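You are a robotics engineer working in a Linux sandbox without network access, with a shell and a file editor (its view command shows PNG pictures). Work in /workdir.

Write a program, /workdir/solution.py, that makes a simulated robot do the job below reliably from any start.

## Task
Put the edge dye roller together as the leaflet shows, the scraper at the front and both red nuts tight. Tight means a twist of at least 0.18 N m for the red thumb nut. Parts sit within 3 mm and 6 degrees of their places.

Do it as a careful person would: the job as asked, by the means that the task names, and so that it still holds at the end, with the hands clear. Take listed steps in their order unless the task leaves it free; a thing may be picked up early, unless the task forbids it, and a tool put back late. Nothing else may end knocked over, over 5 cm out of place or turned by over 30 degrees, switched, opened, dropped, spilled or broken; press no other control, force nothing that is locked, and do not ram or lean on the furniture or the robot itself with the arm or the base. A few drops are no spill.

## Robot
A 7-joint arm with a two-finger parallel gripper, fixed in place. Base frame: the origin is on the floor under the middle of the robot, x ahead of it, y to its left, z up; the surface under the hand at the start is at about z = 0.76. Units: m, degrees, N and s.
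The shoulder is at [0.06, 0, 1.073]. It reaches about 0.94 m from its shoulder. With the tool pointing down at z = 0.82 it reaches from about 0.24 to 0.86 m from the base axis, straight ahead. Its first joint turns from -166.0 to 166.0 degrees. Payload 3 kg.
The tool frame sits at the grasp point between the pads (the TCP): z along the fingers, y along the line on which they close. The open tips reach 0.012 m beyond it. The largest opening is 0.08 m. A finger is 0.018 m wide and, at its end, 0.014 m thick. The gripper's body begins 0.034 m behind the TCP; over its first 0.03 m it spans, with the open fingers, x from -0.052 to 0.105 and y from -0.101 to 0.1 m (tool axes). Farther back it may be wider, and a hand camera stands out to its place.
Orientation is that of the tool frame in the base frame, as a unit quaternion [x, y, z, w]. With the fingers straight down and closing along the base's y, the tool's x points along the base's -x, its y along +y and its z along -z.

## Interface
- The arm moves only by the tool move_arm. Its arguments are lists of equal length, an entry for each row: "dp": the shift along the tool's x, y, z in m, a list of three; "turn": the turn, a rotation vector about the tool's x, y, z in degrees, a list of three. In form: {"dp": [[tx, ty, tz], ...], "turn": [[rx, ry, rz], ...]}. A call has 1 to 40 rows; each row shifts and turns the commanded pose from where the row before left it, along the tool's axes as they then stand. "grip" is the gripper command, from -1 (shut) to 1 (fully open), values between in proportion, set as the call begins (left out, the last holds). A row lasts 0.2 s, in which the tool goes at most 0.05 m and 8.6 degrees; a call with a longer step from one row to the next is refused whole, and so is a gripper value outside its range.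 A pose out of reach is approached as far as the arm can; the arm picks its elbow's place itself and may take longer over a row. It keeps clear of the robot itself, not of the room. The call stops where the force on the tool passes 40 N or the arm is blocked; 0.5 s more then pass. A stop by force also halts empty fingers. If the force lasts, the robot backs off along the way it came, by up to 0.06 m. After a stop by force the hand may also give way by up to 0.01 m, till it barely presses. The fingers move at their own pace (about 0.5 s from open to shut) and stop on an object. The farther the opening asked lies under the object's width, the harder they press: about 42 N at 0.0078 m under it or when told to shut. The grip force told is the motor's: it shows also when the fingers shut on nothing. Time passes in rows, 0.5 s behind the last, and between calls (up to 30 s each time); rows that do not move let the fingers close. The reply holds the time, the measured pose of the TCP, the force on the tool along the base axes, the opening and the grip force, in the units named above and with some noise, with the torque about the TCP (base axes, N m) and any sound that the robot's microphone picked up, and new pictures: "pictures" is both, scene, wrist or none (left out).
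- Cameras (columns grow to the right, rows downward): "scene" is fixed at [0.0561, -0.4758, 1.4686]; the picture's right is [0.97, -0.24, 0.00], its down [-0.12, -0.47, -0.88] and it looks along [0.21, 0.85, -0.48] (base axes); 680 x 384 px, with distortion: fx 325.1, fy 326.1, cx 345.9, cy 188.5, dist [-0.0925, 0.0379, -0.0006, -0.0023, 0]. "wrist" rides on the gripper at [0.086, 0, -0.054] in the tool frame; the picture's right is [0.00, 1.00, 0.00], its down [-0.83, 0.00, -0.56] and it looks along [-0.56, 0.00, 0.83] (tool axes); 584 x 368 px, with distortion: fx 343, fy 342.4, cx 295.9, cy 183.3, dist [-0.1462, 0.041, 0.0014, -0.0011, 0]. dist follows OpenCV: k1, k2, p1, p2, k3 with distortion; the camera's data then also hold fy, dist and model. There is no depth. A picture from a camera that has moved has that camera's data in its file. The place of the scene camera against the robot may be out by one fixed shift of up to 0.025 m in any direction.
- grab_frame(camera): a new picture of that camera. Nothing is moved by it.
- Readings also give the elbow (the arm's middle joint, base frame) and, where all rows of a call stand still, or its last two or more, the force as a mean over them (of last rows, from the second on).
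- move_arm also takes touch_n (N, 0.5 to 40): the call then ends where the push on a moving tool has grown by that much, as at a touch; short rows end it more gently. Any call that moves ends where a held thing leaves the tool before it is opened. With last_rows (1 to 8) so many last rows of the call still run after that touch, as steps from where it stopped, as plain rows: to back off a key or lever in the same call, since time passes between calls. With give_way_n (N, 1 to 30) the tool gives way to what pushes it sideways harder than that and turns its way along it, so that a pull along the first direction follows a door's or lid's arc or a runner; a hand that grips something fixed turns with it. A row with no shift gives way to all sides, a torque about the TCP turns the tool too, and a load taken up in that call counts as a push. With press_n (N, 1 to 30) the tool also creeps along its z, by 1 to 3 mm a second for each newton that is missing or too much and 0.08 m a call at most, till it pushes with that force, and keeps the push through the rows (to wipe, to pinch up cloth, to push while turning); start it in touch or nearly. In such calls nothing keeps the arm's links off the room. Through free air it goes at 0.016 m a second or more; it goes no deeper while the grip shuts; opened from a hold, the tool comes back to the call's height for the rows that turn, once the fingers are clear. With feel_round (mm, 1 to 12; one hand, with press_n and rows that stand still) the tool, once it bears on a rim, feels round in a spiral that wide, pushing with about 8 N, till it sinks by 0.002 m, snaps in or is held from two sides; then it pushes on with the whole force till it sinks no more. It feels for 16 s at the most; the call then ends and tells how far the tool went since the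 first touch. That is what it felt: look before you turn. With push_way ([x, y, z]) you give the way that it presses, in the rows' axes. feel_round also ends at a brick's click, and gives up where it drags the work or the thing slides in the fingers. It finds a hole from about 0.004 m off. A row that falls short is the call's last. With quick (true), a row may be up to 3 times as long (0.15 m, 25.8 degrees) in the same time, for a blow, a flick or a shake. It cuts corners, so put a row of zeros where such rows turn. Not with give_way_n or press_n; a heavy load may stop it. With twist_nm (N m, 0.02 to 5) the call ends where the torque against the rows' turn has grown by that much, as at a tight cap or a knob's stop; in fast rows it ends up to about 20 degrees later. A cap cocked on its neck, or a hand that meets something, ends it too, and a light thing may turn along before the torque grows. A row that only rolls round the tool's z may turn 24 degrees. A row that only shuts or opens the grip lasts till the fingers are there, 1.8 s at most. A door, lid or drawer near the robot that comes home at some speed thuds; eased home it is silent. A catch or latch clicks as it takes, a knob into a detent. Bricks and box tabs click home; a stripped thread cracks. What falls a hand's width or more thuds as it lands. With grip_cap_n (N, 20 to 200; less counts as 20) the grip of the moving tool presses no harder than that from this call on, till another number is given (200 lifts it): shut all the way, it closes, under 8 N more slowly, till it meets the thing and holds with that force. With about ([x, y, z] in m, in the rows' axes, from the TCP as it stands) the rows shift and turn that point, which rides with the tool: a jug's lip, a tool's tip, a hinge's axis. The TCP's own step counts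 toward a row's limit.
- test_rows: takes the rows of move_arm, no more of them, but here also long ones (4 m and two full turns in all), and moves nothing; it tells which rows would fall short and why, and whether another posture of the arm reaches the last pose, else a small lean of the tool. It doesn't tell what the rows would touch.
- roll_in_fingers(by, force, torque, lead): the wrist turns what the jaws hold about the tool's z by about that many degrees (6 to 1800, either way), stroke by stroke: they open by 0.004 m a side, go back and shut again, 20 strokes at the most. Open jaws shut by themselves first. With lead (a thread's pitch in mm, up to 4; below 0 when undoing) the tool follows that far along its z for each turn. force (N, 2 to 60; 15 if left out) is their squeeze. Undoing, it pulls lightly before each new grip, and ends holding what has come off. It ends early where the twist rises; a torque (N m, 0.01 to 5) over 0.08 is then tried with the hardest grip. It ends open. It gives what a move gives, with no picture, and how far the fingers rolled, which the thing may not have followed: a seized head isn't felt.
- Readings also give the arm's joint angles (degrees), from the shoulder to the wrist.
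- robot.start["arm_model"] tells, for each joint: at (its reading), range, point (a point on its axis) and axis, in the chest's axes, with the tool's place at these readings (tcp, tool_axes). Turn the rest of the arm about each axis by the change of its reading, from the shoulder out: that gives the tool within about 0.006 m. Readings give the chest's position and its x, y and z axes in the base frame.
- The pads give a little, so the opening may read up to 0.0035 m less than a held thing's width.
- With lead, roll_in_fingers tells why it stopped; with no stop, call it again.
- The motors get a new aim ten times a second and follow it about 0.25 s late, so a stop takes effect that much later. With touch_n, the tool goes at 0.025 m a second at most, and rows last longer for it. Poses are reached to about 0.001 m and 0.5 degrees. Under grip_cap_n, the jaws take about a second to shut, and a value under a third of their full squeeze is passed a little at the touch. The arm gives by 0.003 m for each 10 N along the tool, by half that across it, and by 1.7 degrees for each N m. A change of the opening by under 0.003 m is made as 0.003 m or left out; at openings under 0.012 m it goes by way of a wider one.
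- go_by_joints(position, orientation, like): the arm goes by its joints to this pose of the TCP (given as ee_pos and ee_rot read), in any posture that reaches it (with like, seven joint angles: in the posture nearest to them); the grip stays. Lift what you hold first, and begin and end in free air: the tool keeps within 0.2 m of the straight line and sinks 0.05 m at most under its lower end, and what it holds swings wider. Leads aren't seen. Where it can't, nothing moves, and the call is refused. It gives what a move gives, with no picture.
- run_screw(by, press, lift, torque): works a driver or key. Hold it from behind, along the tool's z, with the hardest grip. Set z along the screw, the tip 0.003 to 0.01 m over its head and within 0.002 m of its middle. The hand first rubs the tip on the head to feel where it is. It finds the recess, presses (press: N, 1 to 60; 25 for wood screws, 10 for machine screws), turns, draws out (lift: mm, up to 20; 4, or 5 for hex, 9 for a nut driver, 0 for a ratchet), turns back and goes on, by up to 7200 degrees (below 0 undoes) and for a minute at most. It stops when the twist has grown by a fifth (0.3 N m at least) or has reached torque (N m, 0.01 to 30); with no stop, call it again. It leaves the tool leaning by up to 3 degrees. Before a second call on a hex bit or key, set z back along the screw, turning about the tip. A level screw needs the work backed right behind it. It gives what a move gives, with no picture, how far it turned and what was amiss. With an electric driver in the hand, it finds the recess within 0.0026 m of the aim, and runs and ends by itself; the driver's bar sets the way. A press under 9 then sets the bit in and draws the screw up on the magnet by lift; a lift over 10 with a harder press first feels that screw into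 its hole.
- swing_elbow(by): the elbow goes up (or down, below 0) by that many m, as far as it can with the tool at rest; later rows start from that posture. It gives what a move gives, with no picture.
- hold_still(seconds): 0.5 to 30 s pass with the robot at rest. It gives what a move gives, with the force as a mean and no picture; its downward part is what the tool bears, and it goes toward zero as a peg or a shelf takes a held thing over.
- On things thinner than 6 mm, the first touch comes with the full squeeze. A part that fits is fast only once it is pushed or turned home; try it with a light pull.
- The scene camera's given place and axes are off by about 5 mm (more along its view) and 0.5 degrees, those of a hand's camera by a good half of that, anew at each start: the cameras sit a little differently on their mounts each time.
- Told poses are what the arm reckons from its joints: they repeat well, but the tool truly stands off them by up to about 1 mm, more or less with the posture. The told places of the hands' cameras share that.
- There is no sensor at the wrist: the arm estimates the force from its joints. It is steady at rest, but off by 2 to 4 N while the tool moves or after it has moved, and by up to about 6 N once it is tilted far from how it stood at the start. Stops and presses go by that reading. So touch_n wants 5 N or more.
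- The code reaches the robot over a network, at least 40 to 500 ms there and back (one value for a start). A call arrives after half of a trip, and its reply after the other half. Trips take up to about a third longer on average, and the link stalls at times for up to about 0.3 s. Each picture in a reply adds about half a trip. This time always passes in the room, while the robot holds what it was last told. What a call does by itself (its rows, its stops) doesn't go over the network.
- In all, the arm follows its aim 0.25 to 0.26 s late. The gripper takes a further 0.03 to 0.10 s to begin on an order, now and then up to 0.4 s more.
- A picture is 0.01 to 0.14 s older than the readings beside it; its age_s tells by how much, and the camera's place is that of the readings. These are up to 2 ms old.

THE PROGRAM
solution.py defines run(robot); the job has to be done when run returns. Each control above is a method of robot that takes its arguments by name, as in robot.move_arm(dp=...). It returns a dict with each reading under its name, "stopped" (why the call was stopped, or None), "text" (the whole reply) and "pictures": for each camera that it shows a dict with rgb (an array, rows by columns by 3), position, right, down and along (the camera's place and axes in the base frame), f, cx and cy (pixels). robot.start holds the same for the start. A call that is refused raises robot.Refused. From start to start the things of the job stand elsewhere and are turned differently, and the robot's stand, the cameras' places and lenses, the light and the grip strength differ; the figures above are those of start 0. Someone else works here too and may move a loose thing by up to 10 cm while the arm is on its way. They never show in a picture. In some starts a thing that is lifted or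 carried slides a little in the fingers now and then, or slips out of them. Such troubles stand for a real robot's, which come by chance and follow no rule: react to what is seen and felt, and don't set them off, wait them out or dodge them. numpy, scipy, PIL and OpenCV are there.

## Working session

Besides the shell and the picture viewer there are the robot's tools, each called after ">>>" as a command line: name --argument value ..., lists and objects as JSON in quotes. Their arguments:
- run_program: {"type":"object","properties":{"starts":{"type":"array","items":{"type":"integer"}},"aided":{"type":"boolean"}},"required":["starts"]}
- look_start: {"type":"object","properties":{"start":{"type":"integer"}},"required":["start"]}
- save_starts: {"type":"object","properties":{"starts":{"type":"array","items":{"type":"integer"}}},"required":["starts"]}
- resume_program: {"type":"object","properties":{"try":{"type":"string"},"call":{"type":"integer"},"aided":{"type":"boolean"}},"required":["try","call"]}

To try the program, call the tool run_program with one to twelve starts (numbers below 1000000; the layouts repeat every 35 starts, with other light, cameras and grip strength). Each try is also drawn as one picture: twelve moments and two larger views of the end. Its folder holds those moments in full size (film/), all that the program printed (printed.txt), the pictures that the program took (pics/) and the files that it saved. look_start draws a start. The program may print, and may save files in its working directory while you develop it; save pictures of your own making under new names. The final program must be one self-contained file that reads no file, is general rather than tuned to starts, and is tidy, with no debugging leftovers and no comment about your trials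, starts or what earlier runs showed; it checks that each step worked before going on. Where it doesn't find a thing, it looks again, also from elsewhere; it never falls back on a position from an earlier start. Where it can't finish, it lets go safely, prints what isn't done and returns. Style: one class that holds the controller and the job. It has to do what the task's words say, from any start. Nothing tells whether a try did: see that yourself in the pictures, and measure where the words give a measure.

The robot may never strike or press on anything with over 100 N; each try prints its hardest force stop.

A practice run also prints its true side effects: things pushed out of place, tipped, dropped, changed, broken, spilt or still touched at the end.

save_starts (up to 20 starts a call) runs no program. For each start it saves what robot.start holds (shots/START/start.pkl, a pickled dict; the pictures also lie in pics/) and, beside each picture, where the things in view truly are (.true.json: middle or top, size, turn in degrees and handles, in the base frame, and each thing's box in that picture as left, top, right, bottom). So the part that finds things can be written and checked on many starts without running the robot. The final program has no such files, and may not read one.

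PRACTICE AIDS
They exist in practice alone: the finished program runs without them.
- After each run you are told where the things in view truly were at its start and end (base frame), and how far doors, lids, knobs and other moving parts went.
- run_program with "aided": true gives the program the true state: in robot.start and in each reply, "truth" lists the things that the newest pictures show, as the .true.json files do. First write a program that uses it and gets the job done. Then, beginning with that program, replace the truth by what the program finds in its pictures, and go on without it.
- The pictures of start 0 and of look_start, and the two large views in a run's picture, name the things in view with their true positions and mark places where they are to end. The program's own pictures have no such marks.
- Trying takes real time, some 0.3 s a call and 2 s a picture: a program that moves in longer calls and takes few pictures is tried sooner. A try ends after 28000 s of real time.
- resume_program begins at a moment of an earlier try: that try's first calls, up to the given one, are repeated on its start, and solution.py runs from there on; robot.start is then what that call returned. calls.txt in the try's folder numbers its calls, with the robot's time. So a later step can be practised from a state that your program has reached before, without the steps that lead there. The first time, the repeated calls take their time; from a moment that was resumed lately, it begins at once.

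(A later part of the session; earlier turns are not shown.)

>>> run_program --starts '[0,2,3,4,5,7,10,16,17,21,22,25]' --aided true

```text
start 0: the program ran to its end; ended at 34 s after 18 calls; force stops 0; side effects: none; picture: runs/009_start0/film.png
truly, at the start (base frame, m): dye tank middle [0.36, 0.613, 0.784], turned -19.0 degrees; orange scraper middle [0.323, 0.521, 0.788], turned -45.0 degrees; bearing block middle [0.264, 0.52, 0.791], turned -121.0 degrees; bearing block middle [0.366, 0.455, 0.791], turned 68.0 degrees; brass roller middle [0.631, 0.221, 0.794], turned -45.0 degrees; fence plate middle [0.705, 0.295, 0.777], turned -45.0 degrees; red thumb nut middle [0.702, 0.158, 0.781], turned -121.0 degrees; red thumb nut middle [0.776, 0.217, 0.781], turned -45.0 degrees; dye roller board middle [0.549, 0.38, 0.778], turned -45.0 degrees; dye roller base middle [0.571, 0.401, 0.81], turned -45.0 degrees
truly, at the end (base frame, m): dye tank middle [0.36, 0.613, 0.784], turned -19.0 degrees; orange scraper middle [0.323, 0.521, 0.788], turned -45.0 degrees; bearing block middle [0.264, 0.52, 0.791], turned -121.0 degrees; bearing block middle [0.366, 0.455, 0.791], turned 68.0 degrees; brass roller middle [0.631, 0.221, 0.794], turned -45.0 degrees; fence plate middle [0.705, 0.295, 0.777], turned -45.0 degrees; red thumb nut middle [0.702, 0.158, 0.781], turned -121.0 degrees; red thumb nut middle [0.776, 0.217, 0.781], turned -45.0 degrees; dye roller base middle [0.571, 0.401, 0.81], turned -45.0 degrees; dye roller board middle [0.549, 0.38, 0.778], turned -45.0 degrees; dye roller leaflet middle [0.983, 0.008, 0.893], turned -50.0 degrees; cobbler's hammer middle [0.882, 0.443, 0.774], turned -84.0 degrees
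base [571.04 401.57 769.57] [  0.    -0.   -44.86] mount [-3.18 -2.49  4.14 -0.01  0.29 -0.16] 0.666562551670535

start 2: the program ran to its end; ended at 37 s after 18 calls; force stops 0; side effects: none; picture: runs/009_start2/film.png
truly, at the start (base frame, m): dye tank middle [0.438, 0.263, 0.783], turned 42.0 degrees; orange scraper middle [0.288, 0.486, 0.788], turned -45.0 degrees; bearing block middle [0.305, 0.566, 0.791], turned -28.0 degrees; bearing block middle [0.334, 0.442, 0.791], turned 124.0 degrees; brass roller middle [0.595, 0.186, 0.794], turned -45.0 degrees; fence plate middle [0.67, 0.26, 0.777], turned -45.0 degrees; red thumb nut middle [0.671, 0.135, 0.781], turned -43.0 degrees; red thumb nut middle [0.74, 0.182, 0.781], turned -45.0 degrees; dye roller base middle [0.535, 0.366, 0.81], turned -45.0 degrees; dye roller board middle [0.514, 0.345, 0.778], turned -45.0 degrees
truly, at the end (base frame, m): dye tank middle [0.438, 0.263, 0.783], turned 42.0 degrees; orange scraper middle [0.288, 0.486, 0.788], turned -45.0 degrees; bearing block middle [0.305, 0.566, 0.791], turned -28.0 degrees; bearing block middle [0.334, 0.442, 0.791], turned 124.0 degrees; brass roller middle [0.595, 0.186, 0.794], turned -45.0 degrees; fence plate middle [0.67, 0.26, 0.777], turned -45.0 degrees; red thumb nut middle [0.671, 0.135, 0.781], turned -43.0 degrees; red thumb nut middle [0.74, 0.182, 0.781], turned -45.0 degrees; dye roller base middle [0.535, 0.366, 0.81], turned -45.0 degrees; dye roller board middle [0.514, 0.345, 0.778], turned -45.0 degrees; dye roller leaflet middle [0.953, -0.011, 0.893], turned -37.0 degrees; cobbler's hammer middle [0.847, 0.408, 0.774], turned -84.0 degrees
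base [534.49 366.29 769.34] [ -0.    -0.   -45.01] mount [ 0.92  0.76  3.88 -0.08  0.02 -0.  ] 0.6759147840035585

start 3: the program ran to its end; ended at 34 s after 18 calls; force stops 0; side effects: none; picture: runs/009_start3/film.png
truly, at the start (base frame, m): dye tank middle [0.528, 0.212, 0.784], turned -169.0 degrees; orange scraper middle [0.358, 0.415, 0.788], turned -45.0 degrees; bearing block middle [0.49, 0.422, 0.791], turned -93.0 degrees; bearing block middle [0.369, 0.543, 0.767], turned 129.0 degrees; brass roller middle [0.666, 0.115, 0.794], turned -45.0 degrees; fence plate middle [0.74, 0.189, 0.777], turned -45.0 degrees; red thumb nut middle [0.737, 0.044, 0.781], turned -45.0 degrees; red thumb nut middle [0.811, 0.111, 0.781], turned -45.0 degrees; dye roller base middle [0.606, 0.295, 0.81], turned -45.0 degrees; dye roller board middle [0.585, 0.274, 0.778], turned -45.0 degrees
truly, at the end (base frame, m): dye tank middle [0.528, 0.212, 0.784], turned -169.0 degrees; orange scraper middle [0.358, 0.415, 0.788], turned -45.0 degrees; bearing block middle [0.49, 0.422, 0.791], turned -93.0 degrees; bearing block middle [0.369, 0.543, 0.767], turned 129.0 degrees; brass roller middle [0.666, 0.115, 0.794], turned -45.0 degrees; fence plate middle [0.74, 0.189, 0.777], turned -45.0 degrees; red thumb nut middle [0.737, 0.044, 0.781], turned -45.0 degrees; red thumb nut middle [0.811, 0.111, 0.781], turned -45.0 degrees; dye roller base middle [0.606, 0.295, 0.81], turned -45.0 degrees; dye roller board middle [0.585, 0.274, 0.778], turned -45.0 degrees; dye roller leaflet middle [1.014, -0.085, 0.893], turned -50.0 degrees; cobbler's hammer middle [0.918, 0.337, 0.774], turned -84.0 degrees
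base [606.45 295.96 770.17] [ -0.    -0.   -44.92] mount [-0.62  1.62 -5.7   0.18 -0.05  0.16] 0.6121663869253098

start 4: the program ran to its end; ended at 31 s after 18 calls; force stops 0; side effects: none; picture: runs/009_start4/film.png
truly, at the start (base frame, m): dye tank middle [0.556, 0.395, 0.784], turned 114.0 degrees; orange scraper middle [0.429, 0.556, 0.788], turned -45.0 degrees; bearing block middle [0.421, 0.489, 0.789], turned 104.0 degrees; bearing block middle [0.445, 0.628, 0.791], turned -146.0 degrees; brass roller middle [0.737, 0.256, 0.794], turned -45.0 degrees; fence plate middle [0.811, 0.33, 0.777], turned -45.0 degrees; red thumb nut middle [0.808, 0.185, 0.781], turned -45.0 degrees; red thumb nut middle [0.851, 0.206, 0.781], turned -67.0 degrees
truly, at the end (base frame, m): dye tank middle [0.556, 0.395, 0.784], turned 114.0 degrees; orange scraper middle [0.429, 0.556, 0.788], turned -45.0 degrees; bearing block middle [0.421, 0.489, 0.789], turned 104.0 degrees; bearing block middle [0.445, 0.628, 0.791], turned -146.0 degrees; brass roller middle [0.737, 0.256, 0.794], turned -45.0 degrees; fence plate middle [0.811, 0.33, 0.777], turned -45.0 degrees; red thumb nut middle [0.808, 0.185, 0.781], turned -45.0 degrees; red thumb nut middle [0.851, 0.206, 0.781], turned -67.0 degrees; dye roller base middle [0.677, 0.436, 0.81], turned -45.0 degrees; dye roller board middle [0.655, 0.415, 0.778], turned -45.0 degrees; dye roller leaflet middle [1.113, 0.087, 0.893], turned -42.0 degrees
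base [677.51 436.23 770.33] [ -0.     0.   -45.04] mount [-1.37  0.55 -3.58  0.28  0.1  -0.12] 0.6731506890986941

start 5: the program ran to its end; ended at 37 s after 18 calls; force stops 0; side effects: none; picture: runs/009_start5/film.png
truly, at the start (base frame, m): dye tank middle [0.857, 0.03, 0.784], turned -90.0 degrees; orange scraper middle [0.747, 0.14, 0.788], turned -90.0 degrees; bearing block middle [0.705, -0.028, 0.791], turned -177.0 degrees; bearing block middle [0.804, 0.097, 0.791], turned -66.0 degrees; brass roller middle [0.752, -0.29, 0.794], turned -90.0 degrees; fence plate middle [0.867, -0.303, 0.777], turned -170.0 degrees; red thumb nut middle [0.752, -0.39, 0.781], turned -90.0 degrees; red thumb nut middle [0.852, -0.395, 0.781], turned -90.0 degrees
truly, at the end (base frame, m): dye tank middle [0.857, 0.03, 0.784], turned -90.0 degrees; orange scraper middle [0.747, 0.14, 0.788], turned -90.0 degrees; bearing block middle [0.705, -0.028, 0.791], turned -177.0 degrees; bearing block middle [0.804, 0.097, 0.791], turned -66.0 degrees; brass roller middle [0.752, -0.29, 0.794], turned -90.0 degrees; fence plate middle [0.867, -0.303, 0.777], turned -170.0 degrees; red thumb nut middle [0.752, -0.39, 0.781], turned -90.0 degrees; red thumb nut middle [0.852, -0.395, 0.781], turned -90.0 degrees; dye roller base middle [0.837, -0.12, 0.81], turned -90.0 degrees; dye roller board middle [0.807, -0.12, 0.778], turned -90.0 degrees; dye roller leaflet middle [0.909, -0.68, 0.893], turned -88.0 degrees
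base [ 837.89 -120.2   770.7 ] [  0.    0.  -89.9] mount [ 1.52  1.95  1.59 -0.02 -0.19  0.17] 0.6441788499530168

start 7: the program ran to its end; ended at 38 s after 18 calls; force stops 0; side effects: none; picture: runs/009_start7/film.png
truly, at the start (base frame, m): dye tank middle [0.594, 0.522, 0.784], turned 122.0 degrees; orange scraper middle [0.464, 0.521, 0.788], turned -45.0 degrees; bearing block middle [0.592, 0.308, 0.788], turned -27.0 degrees; bearing block middle [0.498, 0.411, 0.789], turned -32.0 degrees; brass roller middle [0.772, 0.221, 0.794], turned -45.0 degrees; fence plate middle [0.868, 0.278, 0.777], turned -145.0 degrees; red thumb nut middle [0.843, 0.15, 0.781], turned -45.0 degrees; red thumb nut middle [0.917, 0.217, 0.781], turned -45.0 degrees
truly, at the end (base frame, m): dye tank middle [0.594, 0.522, 0.784], turned 122.0 degrees; orange scraper middle [0.464, 0.521, 0.788], turned -45.0 degrees; bearing block middle [0.592, 0.308, 0.788], turned -27.0 degrees; bearing block middle [0.498, 0.411, 0.789], turned -32.0 degrees; brass roller middle [0.772, 0.221, 0.794], turned -45.0 degrees; fence plate middle [0.868, 0.278, 0.777], turned -145.0 degrees; red thumb nut middle [0.843, 0.15, 0.781], turned -45.0 degrees; red thumb nut middle [0.917, 0.217, 0.781], turned -45.0 degrees; dye roller base middle [0.712, 0.401, 0.81], turned -45.0 degrees; dye roller board middle [0.691, 0.38, 0.778], turned -45.0 degrees; dye roller leaflet middle [1.081, 0.001, 0.893], turned -47.0 degrees
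base [711.93 399.23 770.81] [  0.     0.02 -45.25] mount [ 2.47  1.78 -2.08  0.08 -0.42 -0.07] 0.6424202936672199

start 10: the program ran to its end; ended at 34 s after 18 calls; force stops 0; side effects: none; picture: runs/009_start10/film.png
truly, at the start (base frame, m): dye tank middle [0.445, 0.41, 0.784], turned 133.0 degrees; orange scraper middle [0.323, 0.592, 0.788], turned -45.0 degrees; bearing block middle [0.434, 0.537, 0.791], turned -122.0 degrees; bearing block middle [0.349, 0.619, 0.791], turned 15.0 degrees; brass roller middle [0.62, 0.281, 0.791], turned -165.0 degrees; fence plate middle [0.7, 0.382, 0.777], turned -35.0 degrees; red thumb nut middle [0.701, 0.221, 0.781], turned -45.0 degrees; red thumb nut middle [0.776, 0.288, 0.781], turned -45.0 degrees; dye roller board middle [0.549, 0.45, 0.778], turned -45.0 degrees; dye roller base middle [0.571, 0.472, 0.81], turned -45.0 degrees
truly, at the end (base frame, m): dye tank middle [0.445, 0.41, 0.784], turned 133.0 degrees; orange scraper middle [0.323, 0.592, 0.788], turned -45.0 degrees; bearing block middle [0.434, 0.537, 0.791], turned -122.0 degrees; bearing block middle [0.349, 0.619, 0.791], turned 15.0 degrees; brass roller middle [0.62, 0.281, 0.791], turned -165.0 degrees; fence plate middle [0.7, 0.382, 0.777], turned -35.0 degrees; red thumb nut middle [0.701, 0.221, 0.781], turned -45.0 degrees; red thumb nut middle [0.776, 0.288, 0.781], turned -45.0 degrees; dye roller base middle [0.571, 0.472, 0.81], turned -45.0 degrees; dye roller board middle [0.549, 0.45, 0.778], turned -45.0 degrees; dye roller leaflet middle [0.953, 0.055, 0.893], turned -54.0 degrees; cobbler's hammer middle [0.882, 0.513, 0.774], turned -84.0 degrees
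base [571.6  470.52 770.36] [ -0.    -0.   -44.98] mount [ 0.88  2.48  5.12 -0.34 -0.22 -0.01] 0.6686639548024491

start 16: the program ran to its end; ended at 37 s after 18 calls; force stops 0; side effects: none; picture: runs/009_start16/film.png
truly, at the start (base frame, m): dye tank middle [0.431, 0.718, 0.782], turned -28.0 degrees; orange scraper middle [0.394, 0.592, 0.788], turned -45.0 degrees; bearing block middle [0.466, 0.547, 0.791], turned -68.0 degrees; bearing block middle [0.544, 0.516, 0.791], turned 128.0 degrees; brass roller middle [0.701, 0.292, 0.794], turned -45.0 degrees; fence plate middle [0.776, 0.366, 0.777], turned -45.0 degrees; red thumb nut middle [0.772, 0.221, 0.781], turned -45.0 degrees; red thumb nut middle [0.846, 0.288, 0.781], turned -45.0 degrees
truly, at the end (base frame, m): dye tank middle [0.431, 0.718, 0.782], turned -28.0 degrees; orange scraper middle [0.394, 0.592, 0.788], turned -45.0 degrees; bearing block middle [0.466, 0.547, 0.791], turned -68.0 degrees; bearing block middle [0.544, 0.516, 0.791], turned 128.0 degrees; brass roller middle [0.701, 0.292, 0.794], turned -45.0 degrees; fence plate middle [0.776, 0.366, 0.777], turned -45.0 degrees; red thumb nut middle [0.772, 0.221, 0.781], turned -45.0 degrees; red thumb nut middle [0.846, 0.288, 0.781], turned -45.0 degrees; dye roller base middle [0.641, 0.472, 0.81], turned -45.0 degrees; dye roller board middle [0.62, 0.451, 0.778], turned -45.0 degrees; dye roller leaflet middle [1.052, 0.082, 0.893], turned -42.0 degrees; cobbler's hammer middle [0.953, 0.514, 0.774], turned -84.0 degrees
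base [641.2  471.48 769.23] [ -0.     0.01 -45.14] mount [ 1.27 -1.37  1.04 -0.36  0.19  0.11] 0.6513656211615004

start 17: the program ran to its end; ended at 33 s after 18 calls; force stops 0; side effects: none; picture: runs/009_start17/film.png
truly, at the start (base frame, m): dye tank middle [0.471, 0.622, 0.784], turned -144.0 degrees; orange scraper middle [0.323, 0.592, 0.788], turned -45.0 degrees; bearing block middle [0.368, 0.663, 0.791], turned 9.0 degrees; bearing block middle [0.453, 0.417, 0.791], turned -59.0 degrees; brass roller middle [0.631, 0.291, 0.794], turned -45.0 degrees; fence plate middle [0.506, 0.339, 0.776], turned -43.0 degrees; red thumb nut middle [0.682, 0.216, 0.781], turned -147.0 degrees; red thumb nut middle [0.77, 0.281, 0.781], turned 73.0 degrees; dye roller board middle [0.549, 0.45, 0.778], turned -45.0 degrees; dye roller base middle [0.571, 0.472, 0.81], turned -45.0 degrees
truly, at the end (base frame, m): dye tank middle [0.471, 0.622, 0.784], turned -144.0 degrees; orange scraper middle [0.323, 0.592, 0.788], turned -45.0 degrees; bearing block middle [0.368, 0.663, 0.791], turned 9.0 degrees; bearing block middle [0.453, 0.417, 0.791], turned -59.0 degrees; brass roller middle [0.631, 0.291, 0.794], turned -45.0 degrees; fence plate middle [0.506, 0.339, 0.776], turned -43.0 degrees; red thumb nut middle [0.682, 0.216, 0.781], turned -147.0 degrees; red thumb nut middle [0.77, 0.281, 0.781], turned 73.0 degrees; dye roller base middle [0.571, 0.472, 0.81], turned -45.0 degrees; dye roller board middle [0.549, 0.45, 0.778], turned -45.0 degrees; dye roller leaflet middle [0.973, 0.074, 0.893], turned -46.0 degrees; cobbler's hammer middle [0.882, 0.513, 0.774], turned -84.0 degrees
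base [570.67 470.37 770.53] [ -0.     0.01 -45.27] mount [ 0.59 -1.31 -2.97  0.2   0.01  0.27] 0.6325394852795643

start 21: the program ran to its end; ended at 36 s after 18 calls; force stops 0; side effects: none; picture: runs/009_start21/film.png
truly, at the start (base frame, m): dye tank middle [0.512, 0.412, 0.784], turned 32.0 degrees; orange scraper middle [0.429, 0.557, 0.788], turned -45.0 degrees; bearing block middle [0.564, 0.525, 0.791], turned 151.0 degrees; bearing block middle [0.524, 0.556, 0.791], turned 112.0 degrees; brass roller middle [0.737, 0.256, 0.794], turned -45.0 degrees; fence plate middle [0.8, 0.293, 0.777], turned 134.0 degrees; red thumb nut middle [0.807, 0.186, 0.781], turned -45.0 degrees; red thumb nut middle [0.882, 0.253, 0.781], turned -45.0 degrees; dye roller board middle [0.655, 0.415, 0.778], turned -45.0 degrees; dye roller base middle [0.677, 0.437, 0.81], turned -45.0 degrees
truly, at the end (base frame, m): dye tank middle [0.512, 0.412, 0.784], turned 32.0 degrees; orange scraper middle [0.429, 0.557, 0.788], turned -45.0 degrees; bearing block middle [0.564, 0.525, 0.791], turned 151.0 degrees; bearing block middle [0.524, 0.556, 0.791], turned 112.0 degrees; brass roller middle [0.737, 0.256, 0.794], turned -45.0 degrees; fence plate middle [0.8, 0.293, 0.777], turned 134.0 degrees; red thumb nut middle [0.807, 0.186, 0.781], turned -45.0 degrees; red thumb nut middle [0.882, 0.253, 0.781], turned -45.0 degrees; dye roller base middle [0.677, 0.437, 0.81], turned -45.0 degrees; dye roller board middle [0.655, 0.415, 0.778], turned -45.0 degrees; dye roller leaflet middle [1.067, 0.031, 0.893], turned -48.0 degrees
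base [677.59 436.73 767.73] [  0.02   0.02 -45.6 ] mount [ 4.48  1.18  4.6  -0.21 -0.07  0.27] 0.6401597474921557

start 22: the program ran to its end; ended at 35 s after 18 calls; force stops 0; side effects: none; picture: runs/009_start22/film.png
truly, at the start (base frame, m): dye tank middle [0.558, 0.474, 0.784], turned -139.0 degrees; orange scraper middle [0.394, 0.451, 0.788], turned -45.0 degrees; bearing block middle [0.49, 0.312, 0.791], turned 61.0 degrees; bearing block middle [0.425, 0.481, 0.791], turned -127.0 degrees; brass roller middle [0.677, 0.149, 0.791], turned 162.0 degrees; fence plate middle [0.776, 0.224, 0.777], turned -45.0 degrees; red thumb nut middle [0.772, 0.08, 0.781], turned -45.0 degrees; red thumb nut middle [0.846, 0.147, 0.781], turned -45.0 degrees; dye roller board middle [0.62, 0.309, 0.778], turned -45.0 degrees; dye roller base middle [0.641, 0.33, 0.81], turned -45.0 degrees
truly, at the end (base frame, m): dye tank middle [0.558, 0.474, 0.784], turned -139.0 degrees; orange scraper middle [0.394, 0.451, 0.788], turned -45.0 degrees; bearing block middle [0.49, 0.312, 0.791], turned 61.0 degrees; bearing block middle [0.425, 0.481, 0.791], turned -127.0 degrees; brass roller middle [0.677, 0.149, 0.791], turned 162.0 degrees; fence plate middle [0.776, 0.224, 0.777], turned -45.0 degrees; red thumb nut middle [0.772, 0.08, 0.781], turned -45.0 degrees; red thumb nut middle [0.846, 0.147, 0.781], turned -45.0 degrees; dye roller base middle [0.641, 0.33, 0.81], turned -45.0 degrees; dye roller board middle [0.62, 0.309, 0.778], turned -45.0 degrees; dye roller leaflet middle [0.999, -0.084, 0.893], turned -40.0 degrees; cobbler's hammer middle [0.953, 0.372, 0.774], turned -84.0 degrees
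base [642.6  328.33 770.57] [ -0.01  -0.   -45.12] mount [ 0.45 -2.75 -3.43  0.01  0.37 -0.34] 0.6559287360986273

start 25: the program ran to its end; ended at 34 s after 18 calls; force stops 0; side effects: none; picture: runs/009_start25/film.png
truly, at the start (base frame, m): dye tank middle [0.59, 0.474, 0.784], turned -101.0 degrees; orange scraper middle [0.465, 0.521, 0.788], turned -45.0 degrees; bearing block middle [0.501, 0.565, 0.791], turned 156.0 degrees; bearing block middle [0.558, 0.385, 0.791], turned -44.0 degrees; brass roller middle [0.772, 0.221, 0.794], turned -45.0 degrees; fence plate middle [0.873, 0.301, 0.777], turned -134.0 degrees; red thumb nut middle [0.843, 0.15, 0.781], turned -45.0 degrees; red thumb nut middle [0.917, 0.217, 0.781], turned -45.0 degrees
truly, at the end (base frame, m): dye tank middle [0.59, 0.474, 0.784], turned -101.0 degrees; orange scraper middle [0.465, 0.521, 0.788], turned -45.0 degrees; bearing block middle [0.501, 0.565, 0.791], turned 156.0 degrees; bearing block middle [0.558, 0.385, 0.791], turned -44.0 degrees; brass roller middle [0.772, 0.221, 0.794], turned -45.0 degrees; fence plate middle [0.873, 0.301, 0.777], turned -134.0 degrees; red thumb nut middle [0.843, 0.15, 0.781], turned -45.0 degrees; red thumb nut middle [0.917, 0.217, 0.781], turned -45.0 degrees; dye roller base middle [0.712, 0.401, 0.81], turned -45.0 degrees; dye roller board middle [0.691, 0.38, 0.778], turned -45.0 degrees; dye roller leaflet middle [1.106, -0.022, 0.893], turned -48.0 degrees
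base [710.6  401.52 770.04] [ -0.01   0.   -45.09] mount [ 4.02  1.48 -0.42 -0.13 -0.14  0.22] 0.648013234755623
```

```bash
cd /workdir; ls runs/009_start3 runs/009_start3/pics; cat tools/mont.py; python tools/mont.py view/a.png 3 1 1 runs/009_start3/pics/0*_wrist.png
```

```text
runs/009_start3:
cal.pkl
calls.txt
film
film.png
pics
printed.txt
solution.py

runs/009_start3/pics:
000_scene.json
000_scene.png
000_wrist.json
000_wrist.png
002_wrist.json
002_wrist.png
005_wrist.json
005_wrist.png
007_wrist.json
007_wrist.png
010_wrist.json
010_wrist.png
013_wrist.json
013_wrist.png
015_wrist.json
015_wrist.png
018_wrist.json
018_wrist.png
021_wrist.json
021_wrist.png
023_wrist.json
023_wrist.png
import sys,cv2,numpy as np,glob
# mont.py out cols scale rot files...
out,cols,sc,rot=sys.argv[1],int(sys.argv[2]),float(sys.argv[3]),int(sys.argv[4])
L=[]
for f in sys.argv[5:]:
    im=cv2.imread(f)
    if rot: im=im[::-1,::-1]
    im=cv2.resize(im,(int(584*sc),int(368*sc)),interpolation=cv2.INTER_CUBIC if sc>1 else cv2.INTER_AREA).copy()
    cv2.putText(im,f.split('/')[-1][:-4],(5,18),0,0.55,(0,255,255),1);L.append(im)
while len(L)%cols: L.append(L[0]*0)
cv2.imwrite(out,np.vstack([np.hstack(L[i:i+cols]) for i in range(0,len(L),cols)]))
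```

View /workdir/view/a.png

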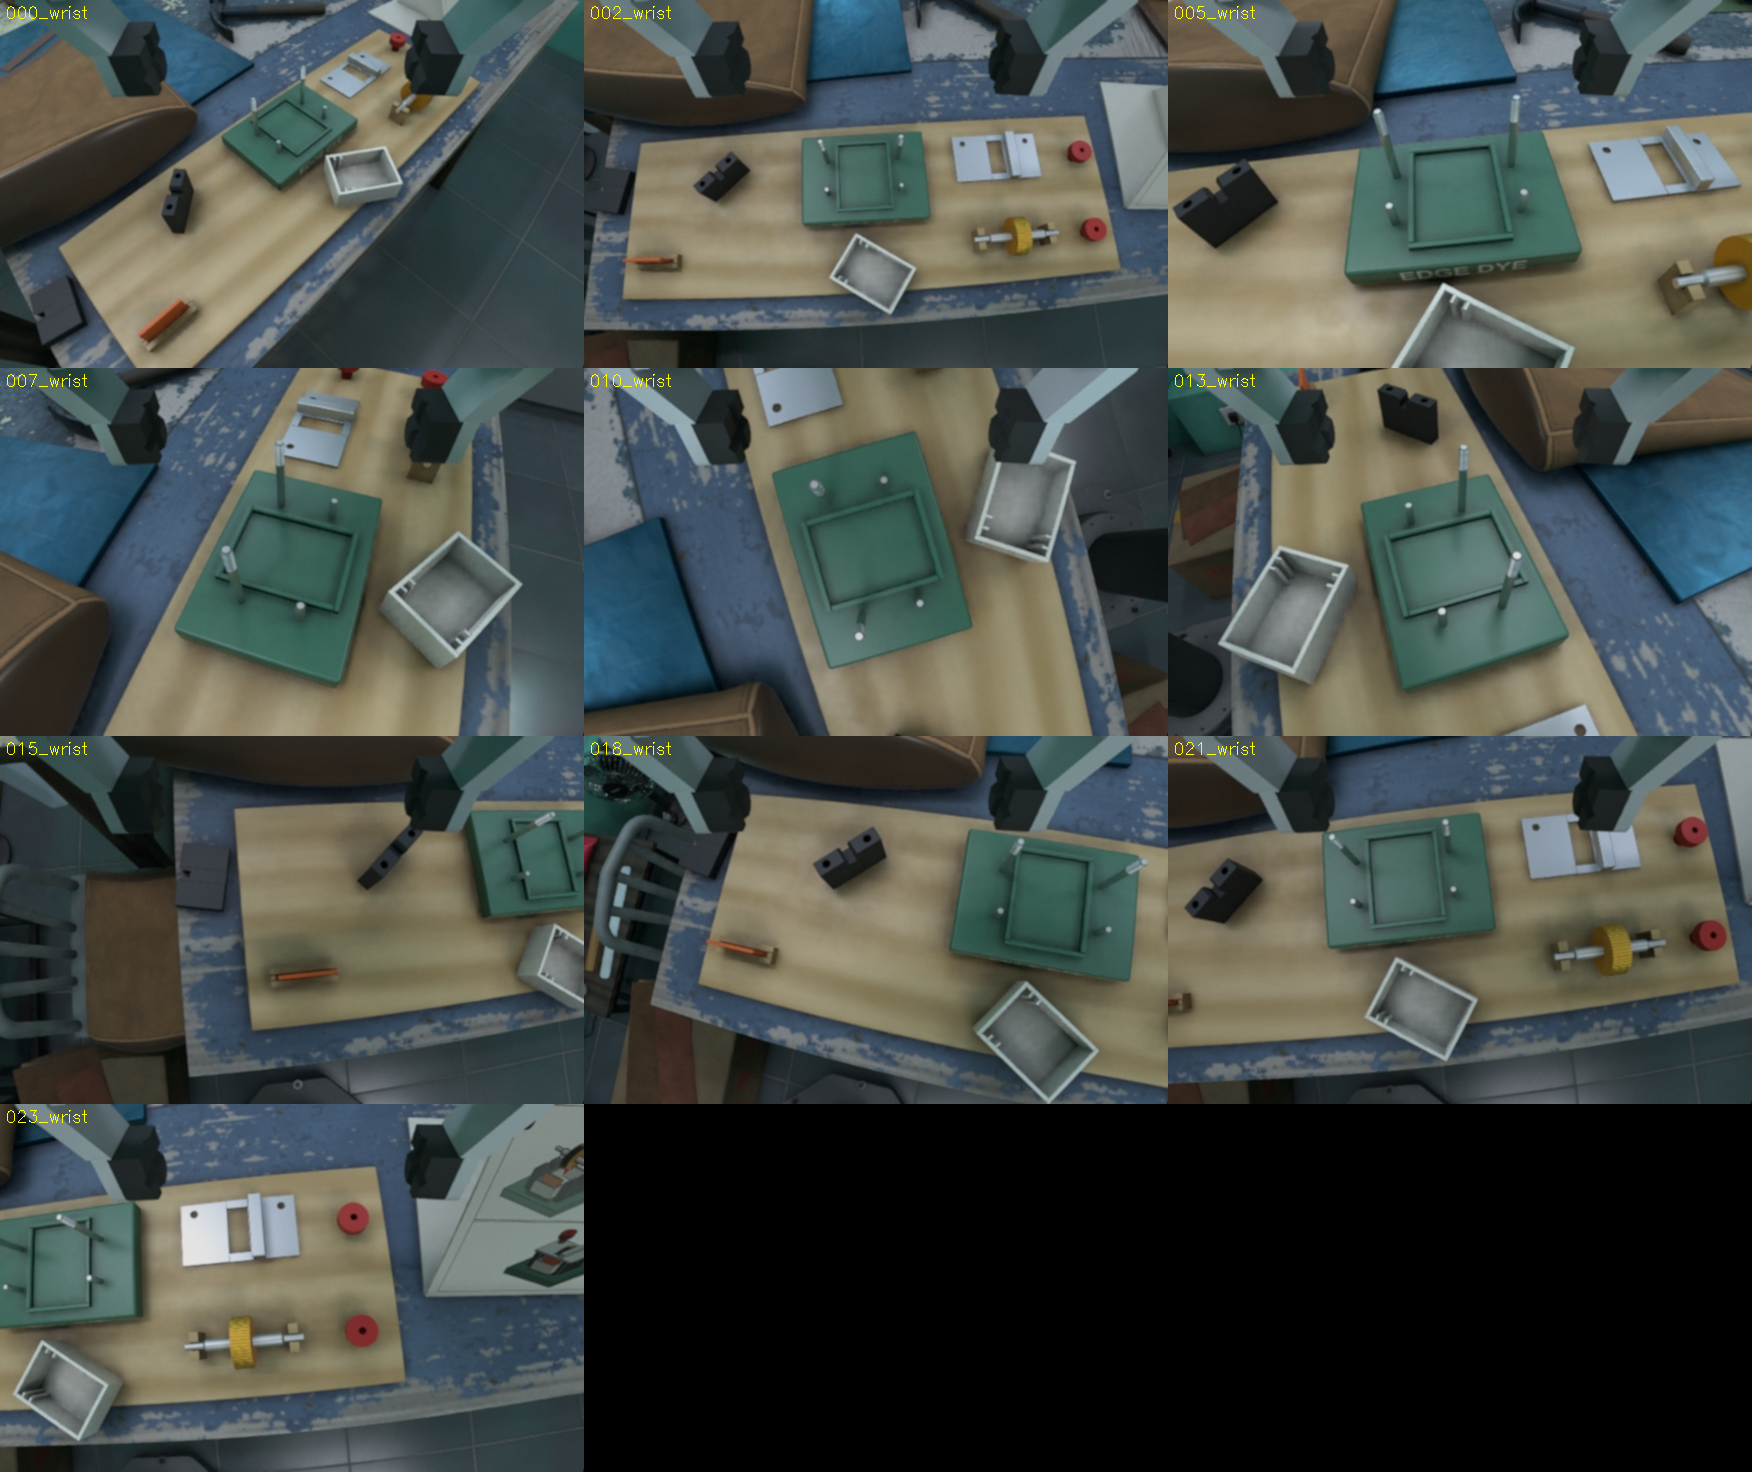

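>>> run_program --starts '[1,6,8,9,11,12,13,14,15,18,19,20]' --aided true

```text
start 1: the program ran to its end; ended at 38 s after 18 calls; force stops 0; side effects: none; picture: runs/010_start1/film.png
truly, at the start (base frame, m): dye tank middle [0.621, 0.326, 0.784], turned 40.0 degrees; orange scraper middle [0.429, 0.557, 0.788], turned -45.0 degrees; bearing block middle [0.531, 0.466, 0.791], turned -34.0 degrees; bearing block middle [0.503, 0.589, 0.791], turned -45.0 degrees; brass roller middle [0.737, 0.256, 0.794], turned -45.0 degrees; fence plate middle [0.811, 0.331, 0.777], turned -45.0 degrees; red thumb nut middle [0.807, 0.186, 0.781], turned -45.0 degrees; red thumb nut middle [0.882, 0.253, 0.781], turned -45.0 degrees
truly, at the end (base frame, m): dye tank middle [0.621, 0.326, 0.784], turned 40.0 degrees; orange scraper middle [0.429, 0.557, 0.788], turned -45.0 degrees; bearing block middle [0.531, 0.466, 0.791], turned -34.0 degrees; bearing block middle [0.503, 0.589, 0.791], turned -45.0 degrees; brass roller middle [0.737, 0.256, 0.794], turned -45.0 degrees; fence plate middle [0.811, 0.331, 0.777], turned -45.0 degrees; red thumb nut middle [0.807, 0.186, 0.781], turned -45.0 degrees; red thumb nut middle [0.882, 0.253, 0.781], turned -45.0 degrees; dye roller base middle [0.677, 0.437, 0.81], turned -45.0 degrees; dye roller board middle [0.655, 0.415, 0.778], turned -45.0 degrees; dye roller leaflet middle [1.061, 0.045, 0.893], turned -48.0 degrees
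base [676.99 435.91 770.57] [ -0.01   0.   -45.05] mount [ 0.83 -2.12 -4.63  0.22  0.06  0.17] 0.6761979438344092

start 6: the program ran to its end; ended at 33 s after 18 calls; force stops 0; side effects: none; picture: runs/010_start6/film.png
truly, at the start (base frame, m): dye tank middle [0.521, 0.432, 0.784], turned 176.0 degrees; orange scraper middle [0.429, 0.486, 0.788], turned -45.0 degrees; bearing block middle [0.479, 0.514, 0.791], turned -76.0 degrees; bearing block middle [0.618, 0.471, 0.791], turned -180.0 degrees; brass roller middle [0.737, 0.186, 0.794], turned -45.0 degrees; fence plate middle [0.822, 0.287, 0.777], turned -128.0 degrees; red thumb nut middle [0.807, 0.115, 0.781], turned -45.0 degrees; red thumb nut middle [0.88, 0.164, 0.781], turned 9.0 degrees
truly, at the end (base frame, m): dye tank middle [0.521, 0.432, 0.784], turned 176.0 degrees; orange scraper middle [0.429, 0.486, 0.788], turned -45.0 degrees; bearing block middle [0.479, 0.514, 0.791], turned -76.0 degrees; bearing block middle [0.618, 0.471, 0.791], turned -180.0 degrees; brass roller middle [0.737, 0.186, 0.794], turned -45.0 degrees; fence plate middle [0.822, 0.287, 0.777], turned -128.0 degrees; red thumb nut middle [0.807, 0.115, 0.781], turned -45.0 degrees; red thumb nut middle [0.88, 0.164, 0.781], turned 9.0 degrees; dye roller base middle [0.677, 0.366, 0.81], turned -45.0 degrees; dye roller board middle [0.655, 0.345, 0.778], turned -45.0 degrees; dye roller leaflet middle [1.105, 0.0, 0.893], turned -40.0 degrees; cobbler's hammer middle [0.988, 0.408, 0.774], turned -84.0 degrees
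base [675.98 365.86 769.47] [ -0.01   0.   -44.94] mount [ 1.99 -0.22  1.44 -0.28  0.08  0.11] 0.6480791395549409

start 8: the program ran to its end; ended at 37 s after 18 calls; force stops 0; side effects: none; picture: runs/010_start8/film.png
truly, at the start (base frame, m): dye tank middle [0.443, 0.506, 0.784], turned -65.0 degrees; orange scraper middle [0.358, 0.557, 0.788], turned -45.0 degrees; bearing block middle [0.467, 0.403, 0.791], turned -77.0 degrees; bearing block middle [0.539, 0.552, 0.791], turned 36.0 degrees; brass roller middle [0.666, 0.256, 0.794], turned -45.0 degrees; fence plate middle [0.718, 0.355, 0.777], turned 42.0 degrees; red thumb nut middle [0.737, 0.186, 0.781], turned -45.0 degrees; red thumb nut middle [0.81, 0.232, 0.781], turned -28.0 degrees
truly, at the end (base frame, m): dye tank middle [0.443, 0.506, 0.784], turned -65.0 degrees; orange scraper middle [0.358, 0.557, 0.788], turned -45.0 degrees; bearing block middle [0.467, 0.403, 0.791], turned -77.0 degrees; bearing block middle [0.539, 0.552, 0.791], turned 36.0 degrees; brass roller middle [0.666, 0.256, 0.794], turned -45.0 degrees; fence plate middle [0.718, 0.355, 0.777], turned 42.0 degrees; red thumb nut middle [0.737, 0.186, 0.781], turned -45.0 degrees; red thumb nut middle [0.81, 0.232, 0.781], turned -28.0 degrees; dye roller base middle [0.606, 0.437, 0.81], turned -45.0 degrees; dye roller board middle [0.585, 0.415, 0.778], turned -45.0 degrees; dye roller leaflet middle [1.011, 0.036, 0.893], turned -37.0 degrees; cobbler's hammer middle [0.918, 0.478, 0.774], turned -84.0 degrees
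base [606.37 437.48 770.66] [  0.     0.   -44.87] mount [-1.01  1.08  2.93 -0.16  0.02 -0.25] 0.6529945011762632

start 9: the program ran to its end; ended at 43 s after 18 calls; force stops 0; side effects: none; picture: runs/010_start9/film.png
truly, at the start (base frame, m): dye tank middle [0.532, 0.489, 0.784], turned 147.0 degrees; orange scraper middle [0.359, 0.486, 0.788], turned -45.0 degrees; bearing block middle [0.4, 0.403, 0.791], turned -43.0 degrees; bearing block middle [0.375, 0.525, 0.791], turned -158.0 degrees; brass roller middle [0.666, 0.185, 0.794], turned -45.0 degrees; fence plate middle [0.754, 0.285, 0.777], turned 152.0 degrees; red thumb nut middle [0.737, 0.115, 0.781], turned -45.0 degrees; red thumb nut middle [0.811, 0.182, 0.781], turned -45.0 degrees
truly, at the end (base frame, m): dye tank middle [0.532, 0.489, 0.784], turned 147.0 degrees; orange scraper middle [0.359, 0.486, 0.788], turned -45.0 degrees; bearing block middle [0.4, 0.403, 0.791], turned -43.0 degrees; bearing block middle [0.375, 0.525, 0.791], turned -158.0 degrees; brass roller middle [0.666, 0.185, 0.794], turned -45.0 degrees; fence plate middle [0.754, 0.285, 0.777], turned 152.0 degrees; red thumb nut middle [0.737, 0.115, 0.781], turned -45.0 degrees; red thumb nut middle [0.811, 0.182, 0.781], turned -45.0 degrees; dye roller base middle [0.606, 0.366, 0.81], turned -45.0 degrees; dye roller board middle [0.585, 0.344, 0.778], turned -45.0 degrees; dye roller leaflet middle [1.033, -0.008, 0.893], turned -54.0 degrees; cobbler's hammer middle [0.918, 0.407, 0.774], turned -84.0 degrees
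base [604.94 366.21 769.55] [  0.    -0.   -44.37] mount [-1.05  0.72  1.24 -0.12  0.54 -0.2 ] 0.6708395347893943

start 11: the program ran to its end; ended at 33 s after 18 calls; force stops 0; side effects: none; picture: runs/010_start11/film.png
truly, at the start (base frame, m): dye tank middle [0.549, 0.592, 0.784], turned -45.0 degrees; orange scraper middle [0.394, 0.592, 0.788], turned -45.0 degrees; bearing block middle [0.445, 0.514, 0.791], turned 169.0 degrees; bearing block middle [0.462, 0.634, 0.791], turned -4.0 degrees; brass roller middle [0.686, 0.286, 0.791], turned -112.0 degrees; fence plate middle [0.786, 0.374, 0.777], turned -124.0 degrees; red thumb nut middle [0.772, 0.221, 0.781], turned -45.0 degrees; red thumb nut middle [0.841, 0.274, 0.781], turned -159.0 degrees
truly, at the end (base frame, m): dye tank middle [0.549, 0.592, 0.784], turned -45.0 degrees; orange scraper middle [0.394, 0.592, 0.788], turned -45.0 degrees; bearing block middle [0.445, 0.514, 0.791], turned 169.0 degrees; bearing block middle [0.462, 0.634, 0.791], turned -4.0 degrees; brass roller middle [0.686, 0.286, 0.791], turned -112.0 degrees; fence plate middle [0.786, 0.374, 0.777], turned -124.0 degrees; red thumb nut middle [0.772, 0.221, 0.781], turned -45.0 degrees; red thumb nut middle [0.841, 0.274, 0.781], turned -159.0 degrees; dye roller base middle [0.641, 0.472, 0.81], turned -45.0 degrees; dye roller board middle [0.62, 0.45, 0.778], turned -45.0 degrees; dye roller leaflet middle [1.092, 0.132, 0.893], turned -46.0 degrees; cobbler's hammer middle [0.953, 0.513, 0.774], turned -84.0 degrees
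base [640.62 471.29 769.79] [ -0.    -0.   -44.93] mount [ 1.17  2.38  0.52 -0.2  -0.3   0.08] 0.6356415900162872

start 12: the program ran to its end; ended at 36 s after 18 calls; force stops 0; side effects: none; picture: runs/010_start12/film.png
truly, at the start (base frame, m): dye tank middle [0.534, 0.455, 0.784], turned 40.0 degrees; orange scraper middle [0.464, 0.451, 0.788], turned -45.0 degrees; bearing block middle [0.498, 0.355, 0.791], turned -94.0 degrees; bearing block middle [0.529, 0.572, 0.791], turned -97.0 degrees; brass roller middle [0.772, 0.15, 0.794], turned -45.0 degrees; fence plate middle [0.618, 0.252, 0.777], turned -65.0 degrees; red thumb nut middle [0.843, 0.08, 0.781], turned -45.0 degrees; red thumb nut middle [0.895, 0.116, 0.781], turned -13.0 degrees
truly, at the end (base frame, m): dye tank middle [0.534, 0.455, 0.784], turned 40.0 degrees; orange scraper middle [0.464, 0.451, 0.788], turned -45.0 degrees; bearing block middle [0.498, 0.355, 0.791], turned -94.0 degrees; bearing block middle [0.529, 0.572, 0.791], turned -97.0 degrees; brass roller middle [0.772, 0.15, 0.794], turned -45.0 degrees; fence plate middle [0.618, 0.252, 0.777], turned -65.0 degrees; red thumb nut middle [0.843, 0.08, 0.781], turned -45.0 degrees; red thumb nut middle [0.895, 0.116, 0.781], turned -13.0 degrees; dye roller base middle [0.712, 0.331, 0.81], turned -45.0 degrees; dye roller board middle [0.691, 0.309, 0.778], turned -45.0 degrees; dye roller leaflet middle [1.117, -0.049, 0.893], turned -48.0 degrees; cobbler's hammer middle [1.024, 0.372, 0.774], turned -84.0 degrees
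base [712.58 329.41 770.58] [ -0.01   0.01 -45.13] mount [ 0.58 -0.72  2.32 -0.26  0.33  0.24] 0.6328610970324416

start 13: the program ran to its end; ended at 31 s after 18 calls; force stops 0; side effects: none; picture: runs/010_start13/film.png
truly, at the start (base frame, m): dye tank middle [0.517, 0.568, 0.784], turned -121.0 degrees; orange scraper middle [0.429, 0.486, 0.788], turned -45.0 degrees; bearing block middle [0.486, 0.486, 0.791], turned 45.0 degrees; bearing block middle [0.584, 0.293, 0.791], turned -40.0 degrees; brass roller middle [0.721, 0.174, 0.791], turned 57.0 degrees; fence plate middle [0.811, 0.26, 0.777], turned -45.0 degrees; red thumb nut middle [0.808, 0.115, 0.781], turned -45.0 degrees; red thumb nut middle [0.865, 0.15, 0.781], turned -162.0 degrees; dye roller board middle [0.655, 0.344, 0.778], turned -45.0 degrees; dye roller base middle [0.677, 0.366, 0.81], turned -45.0 degrees
truly, at the end (base frame, m): dye tank middle [0.517, 0.568, 0.784], turned -121.0 degrees; orange scraper middle [0.429, 0.486, 0.788], turned -45.0 degrees; bearing block middle [0.486, 0.486, 0.791], turned 45.0 degrees; bearing block middle [0.584, 0.293, 0.791], turned -40.0 degrees; brass roller middle [0.721, 0.174, 0.791], turned 57.0 degrees; fence plate middle [0.811, 0.26, 0.777], turned -45.0 degrees; red thumb nut middle [0.808, 0.115, 0.781], turned -45.0 degrees; red thumb nut middle [0.865, 0.15, 0.781], turned -162.0 degrees; dye roller base middle [0.677, 0.366, 0.81], turned -45.0 degrees; dye roller board middle [0.655, 0.344, 0.778], turned -45.0 degrees; dye roller leaflet middle [1.036, -0.061, 0.893], turned -48.0 degrees; cobbler's hammer middle [0.988, 0.407, 0.774], turned -84.0 degrees
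base [675.99 365.58 770.57] [  0.    -0.   -45.18] mount [ 2.37  4.46  2.5  -0.05  0.04 -0.09] 0.6306358822357712

start 14: the program ran to its end; ended at 36 s after 18 calls; force stops 0; side effects: none; picture: runs/010_start14/film.png
truly, at the start (base frame, m): dye tank middle [0.585, 0.292, 0.784], turned 55.0 degrees; orange scraper middle [0.429, 0.486, 0.788], turned -45.0 degrees; bearing block middle [0.466, 0.407, 0.791], turned 43.0 degrees; bearing block middle [0.614, 0.483, 0.791], turned -17.0 degrees; brass roller middle [0.737, 0.186, 0.794], turned -45.0 degrees; fence plate middle [0.836, 0.259, 0.777], turned -55.0 degrees; red thumb nut middle [0.809, 0.132, 0.781], turned -17.0 degrees; red thumb nut middle [0.882, 0.182, 0.781], turned -45.0 degrees; dye roller board middle [0.655, 0.345, 0.778], turned -45.0 degrees; dye roller base middle [0.677, 0.366, 0.81], turned -45.0 degrees
truly, at the end (base frame, m): dye tank middle [0.585, 0.292, 0.784], turned 55.0 degrees; orange scraper middle [0.429, 0.486, 0.788], turned -45.0 degrees; bearing block middle [0.466, 0.407, 0.791], turned 43.0 degrees; bearing block middle [0.614, 0.483, 0.791], turned -17.0 degrees; brass roller middle [0.737, 0.186, 0.794], turned -45.0 degrees; fence plate middle [0.836, 0.259, 0.777], turned -55.0 degrees; red thumb nut middle [0.809, 0.132, 0.781], turned -17.0 degrees; red thumb nut middle [0.882, 0.182, 0.781], turned -45.0 degrees; dye roller base middle [0.677, 0.366, 0.81], turned -45.0 degrees; dye roller board middle [0.655, 0.345, 0.778], turned -45.0 degrees; dye roller leaflet middle [1.058, -0.067, 0.893], turned -49.0 degrees; cobbler's hammer middle [0.988, 0.408, 0.774], turned -84.0 degrees
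base [676.16 366.67 770.43] [ -0.    -0.   -44.88] mount [-1.56 -0.27 -3.92 -0.05 -0.05 -0.26] 0.6678453517727019

start 15: the program ran to its end; ended at 31 s after 18 calls; force stops 0; side effects: none; picture: runs/010_start15/film.png
truly, at the start (base frame, m): dye tank middle [0.564, 0.161, 0.784], turned 82.0 degrees; orange scraper middle [0.394, 0.38, 0.788], turned -45.0 degrees; bearing block middle [0.341, 0.372, 0.791], turned -169.0 degrees; bearing block middle [0.569, 0.354, 0.791], turned -139.0 degrees; brass roller middle [0.701, 0.079, 0.794], turned -45.0 degrees; fence plate middle [0.806, 0.139, 0.777], turned 57.0 degrees; red thumb nut middle [0.762, -0.008, 0.781], turned 20.0 degrees; red thumb nut middle [0.865, 0.078, 0.781], turned -156.0 degrees; dye roller board middle [0.62, 0.238, 0.778], turned -45.0 degrees; dye roller base middle [0.641, 0.26, 0.81], turned -45.0 degrees
truly, at the end (base frame, m): dye tank middle [0.564, 0.161, 0.784], turned 82.0 degrees; orange scraper middle [0.394, 0.38, 0.788], turned -45.0 degrees; bearing block middle [0.341, 0.372, 0.791], turned -169.0 degrees; bearing block middle [0.569, 0.354, 0.791], turned -139.0 degrees; brass roller middle [0.701, 0.079, 0.794], turned -45.0 degrees; fence plate middle [0.806, 0.139, 0.777], turned 57.0 degrees; red thumb nut middle [0.762, -0.008, 0.781], turned 20.0 degrees; red thumb nut middle [0.865, 0.078, 0.781], turned -156.0 degrees; dye roller base middle [0.641, 0.26, 0.81], turned -45.0 degrees; dye roller board middle [0.62, 0.238, 0.778], turned -45.0 degrees; dye roller leaflet middle [1.051, -0.128, 0.893], turned -52.0 degrees; cobbler's hammer middle [0.953, 0.301, 0.774], turned -84.0 degrees
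base [641.47 260.08 770.92] [  0.    -0.01 -44.92] mount [ 0.8  -2.89 -1.5   0.    0.1   0.03] 0.6585880273698677

start 18: the program ran to its end; ended at 42 s after 18 calls; force stops 0; side effects: none; picture: runs/010_start18/film.png
truly, at the start (base frame, m): dye tank middle [0.575, 0.521, 0.784], turned -11.0 degrees; orange scraper middle [0.394, 0.521, 0.788], turned -45.0 degrees; bearing block middle [0.404, 0.589, 0.791], turned 64.0 degrees; bearing block middle [0.442, 0.477, 0.791], turned 119.0 degrees; brass roller middle [0.684, 0.239, 0.795], turned -45.0 degrees; fence plate middle [0.794, 0.299, 0.777], turned 146.0 degrees; red thumb nut middle [0.772, 0.15, 0.781], turned -45.0 degrees; red thumb nut middle [0.846, 0.217, 0.781], turned -45.0 degrees; dye roller board middle [0.62, 0.38, 0.778], turned -45.0 degrees; dye roller base middle [0.641, 0.401, 0.81], turned -45.0 degrees
truly, at the end (base frame, m): dye tank middle [0.575, 0.521, 0.784], turned -11.0 degrees; orange scraper middle [0.394, 0.521, 0.788], turned -45.0 degrees; bearing block middle [0.404, 0.589, 0.791], turned 64.0 degrees; bearing block middle [0.442, 0.477, 0.791], turned 119.0 degrees; brass roller middle [0.684, 0.239, 0.795], turned -45.0 degrees; fence plate middle [0.794, 0.299, 0.777], turned 146.0 degrees; red thumb nut middle [0.772, 0.15, 0.781], turned -45.0 degrees; red thumb nut middle [0.846, 0.217, 0.781], turned -45.0 degrees; dye roller base middle [0.641, 0.401, 0.81], turned -45.0 degrees; dye roller board middle [0.62, 0.38, 0.778], turned -45.0 degrees; dye roller leaflet middle [1.025, -0.021, 0.893], turned -36.0 degrees; cobbler's hammer middle [0.953, 0.443, 0.774], turned -84.0 degrees
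base [640.01 402.14 770.27] [  0.   -0.  -44.8] mount [-0.96  0.67  1.02 -0.01 -0.06 -0.17] 0.6776020950687507

start 19: the program ran to its end; ended at 37 s after 18 calls; force stops 0; side effects: none; picture: runs/010_start19/film.png
truly, at the start (base frame, m): dye tank middle [0.451, 0.634, 0.784], turned -81.0 degrees; orange scraper middle [0.358, 0.557, 0.788], turned -45.0 degrees; bearing block middle [0.34, 0.517, 0.791], turned 95.0 degrees; bearing block middle [0.425, 0.448, 0.791], turned -63.0 degrees; brass roller middle [0.677, 0.251, 0.791], turned 93.0 degrees; fence plate middle [0.74, 0.331, 0.777], turned -45.0 degrees; red thumb nut middle [0.737, 0.186, 0.781], turned -45.0 degrees; red thumb nut middle [0.795, 0.214, 0.781], turned 143.0 degrees
truly, at the end (base frame, m): dye tank middle [0.451, 0.634, 0.784], turned -81.0 degrees; orange scraper middle [0.358, 0.557, 0.788], turned -45.0 degrees; bearing block middle [0.34, 0.517, 0.791], turned 95.0 degrees; bearing block middle [0.425, 0.448, 0.791], turned -63.0 degrees; brass roller middle [0.677, 0.251, 0.791], turned 93.0 degrees; fence plate middle [0.74, 0.331, 0.777], turned -45.0 degrees; red thumb nut middle [0.737, 0.186, 0.781], turned -45.0 degrees; red thumb nut middle [0.795, 0.214, 0.781], turned 143.0 degrees; dye roller base middle [0.606, 0.437, 0.81], turned -45.0 degrees; dye roller board middle [0.585, 0.415, 0.778], turned -45.0 degrees; dye roller leaflet middle [1.034, 0.064, 0.893], turned -38.0 degrees; cobbler's hammer middle [0.918, 0.478, 0.774], turned -84.0 degrees
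base [604.7  436.1  769.89] [ -0.    -0.   -44.82] mount [-0.05 -1.37  2.15 -0.37  0.07 -0.12] 0.6381362707101297

start 20: the program ran to its end; ended at 37 s after 18 calls; force stops 0; side effects: none; picture: runs/010_start20/film.png
truly, at the start (base frame, m): dye tank middle [0.488, 0.542, 0.784], turned -126.0 degrees; orange scraper middle [0.394, 0.521, 0.788], turned -45.0 degrees; bearing block middle [0.553, 0.454, 0.791], turned 127.0 degrees; bearing block middle [0.453, 0.424, 0.791], turned 30.0 degrees; brass roller middle [0.701, 0.221, 0.794], turned -45.0 degrees; fence plate middle [0.776, 0.295, 0.777], turned -45.0 degrees; red thumb nut middle [0.772, 0.15, 0.781], turned -45.0 degrees; red thumb nut middle [0.815, 0.174, 0.781], turned -48.0 degrees
truly, at the end (base frame, m): dye tank middle [0.488, 0.542, 0.784], turned -126.0 degrees; orange scraper middle [0.394, 0.521, 0.788], turned -45.0 degrees; bearing block middle [0.553, 0.454, 0.791], turned 127.0 degrees; bearing block middle [0.453, 0.424, 0.791], turned 30.0 degrees; brass roller middle [0.701, 0.221, 0.794], turned -45.0 degrees; fence plate middle [0.776, 0.295, 0.777], turned -45.0 degrees; red thumb nut middle [0.772, 0.15, 0.781], turned -45.0 degrees; red thumb nut middle [0.815, 0.174, 0.781], turned -48.0 degrees; dye roller base middle [0.641, 0.401, 0.81], turned -45.0 degrees; dye roller board middle [0.62, 0.38, 0.778], turned -45.0 degrees; dye roller leaflet middle [1.057, 0.015, 0.893], turned -37.0 degrees; cobbler's hammer middle [0.953, 0.443, 0.774], turned -84.0 degrees
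base [641.48 402.11 769.34] [  0.     0.   -44.97] mount [ 1.25  2.34  2.97 -0.08  0.12 -0.33] 0.6745108376730046
```

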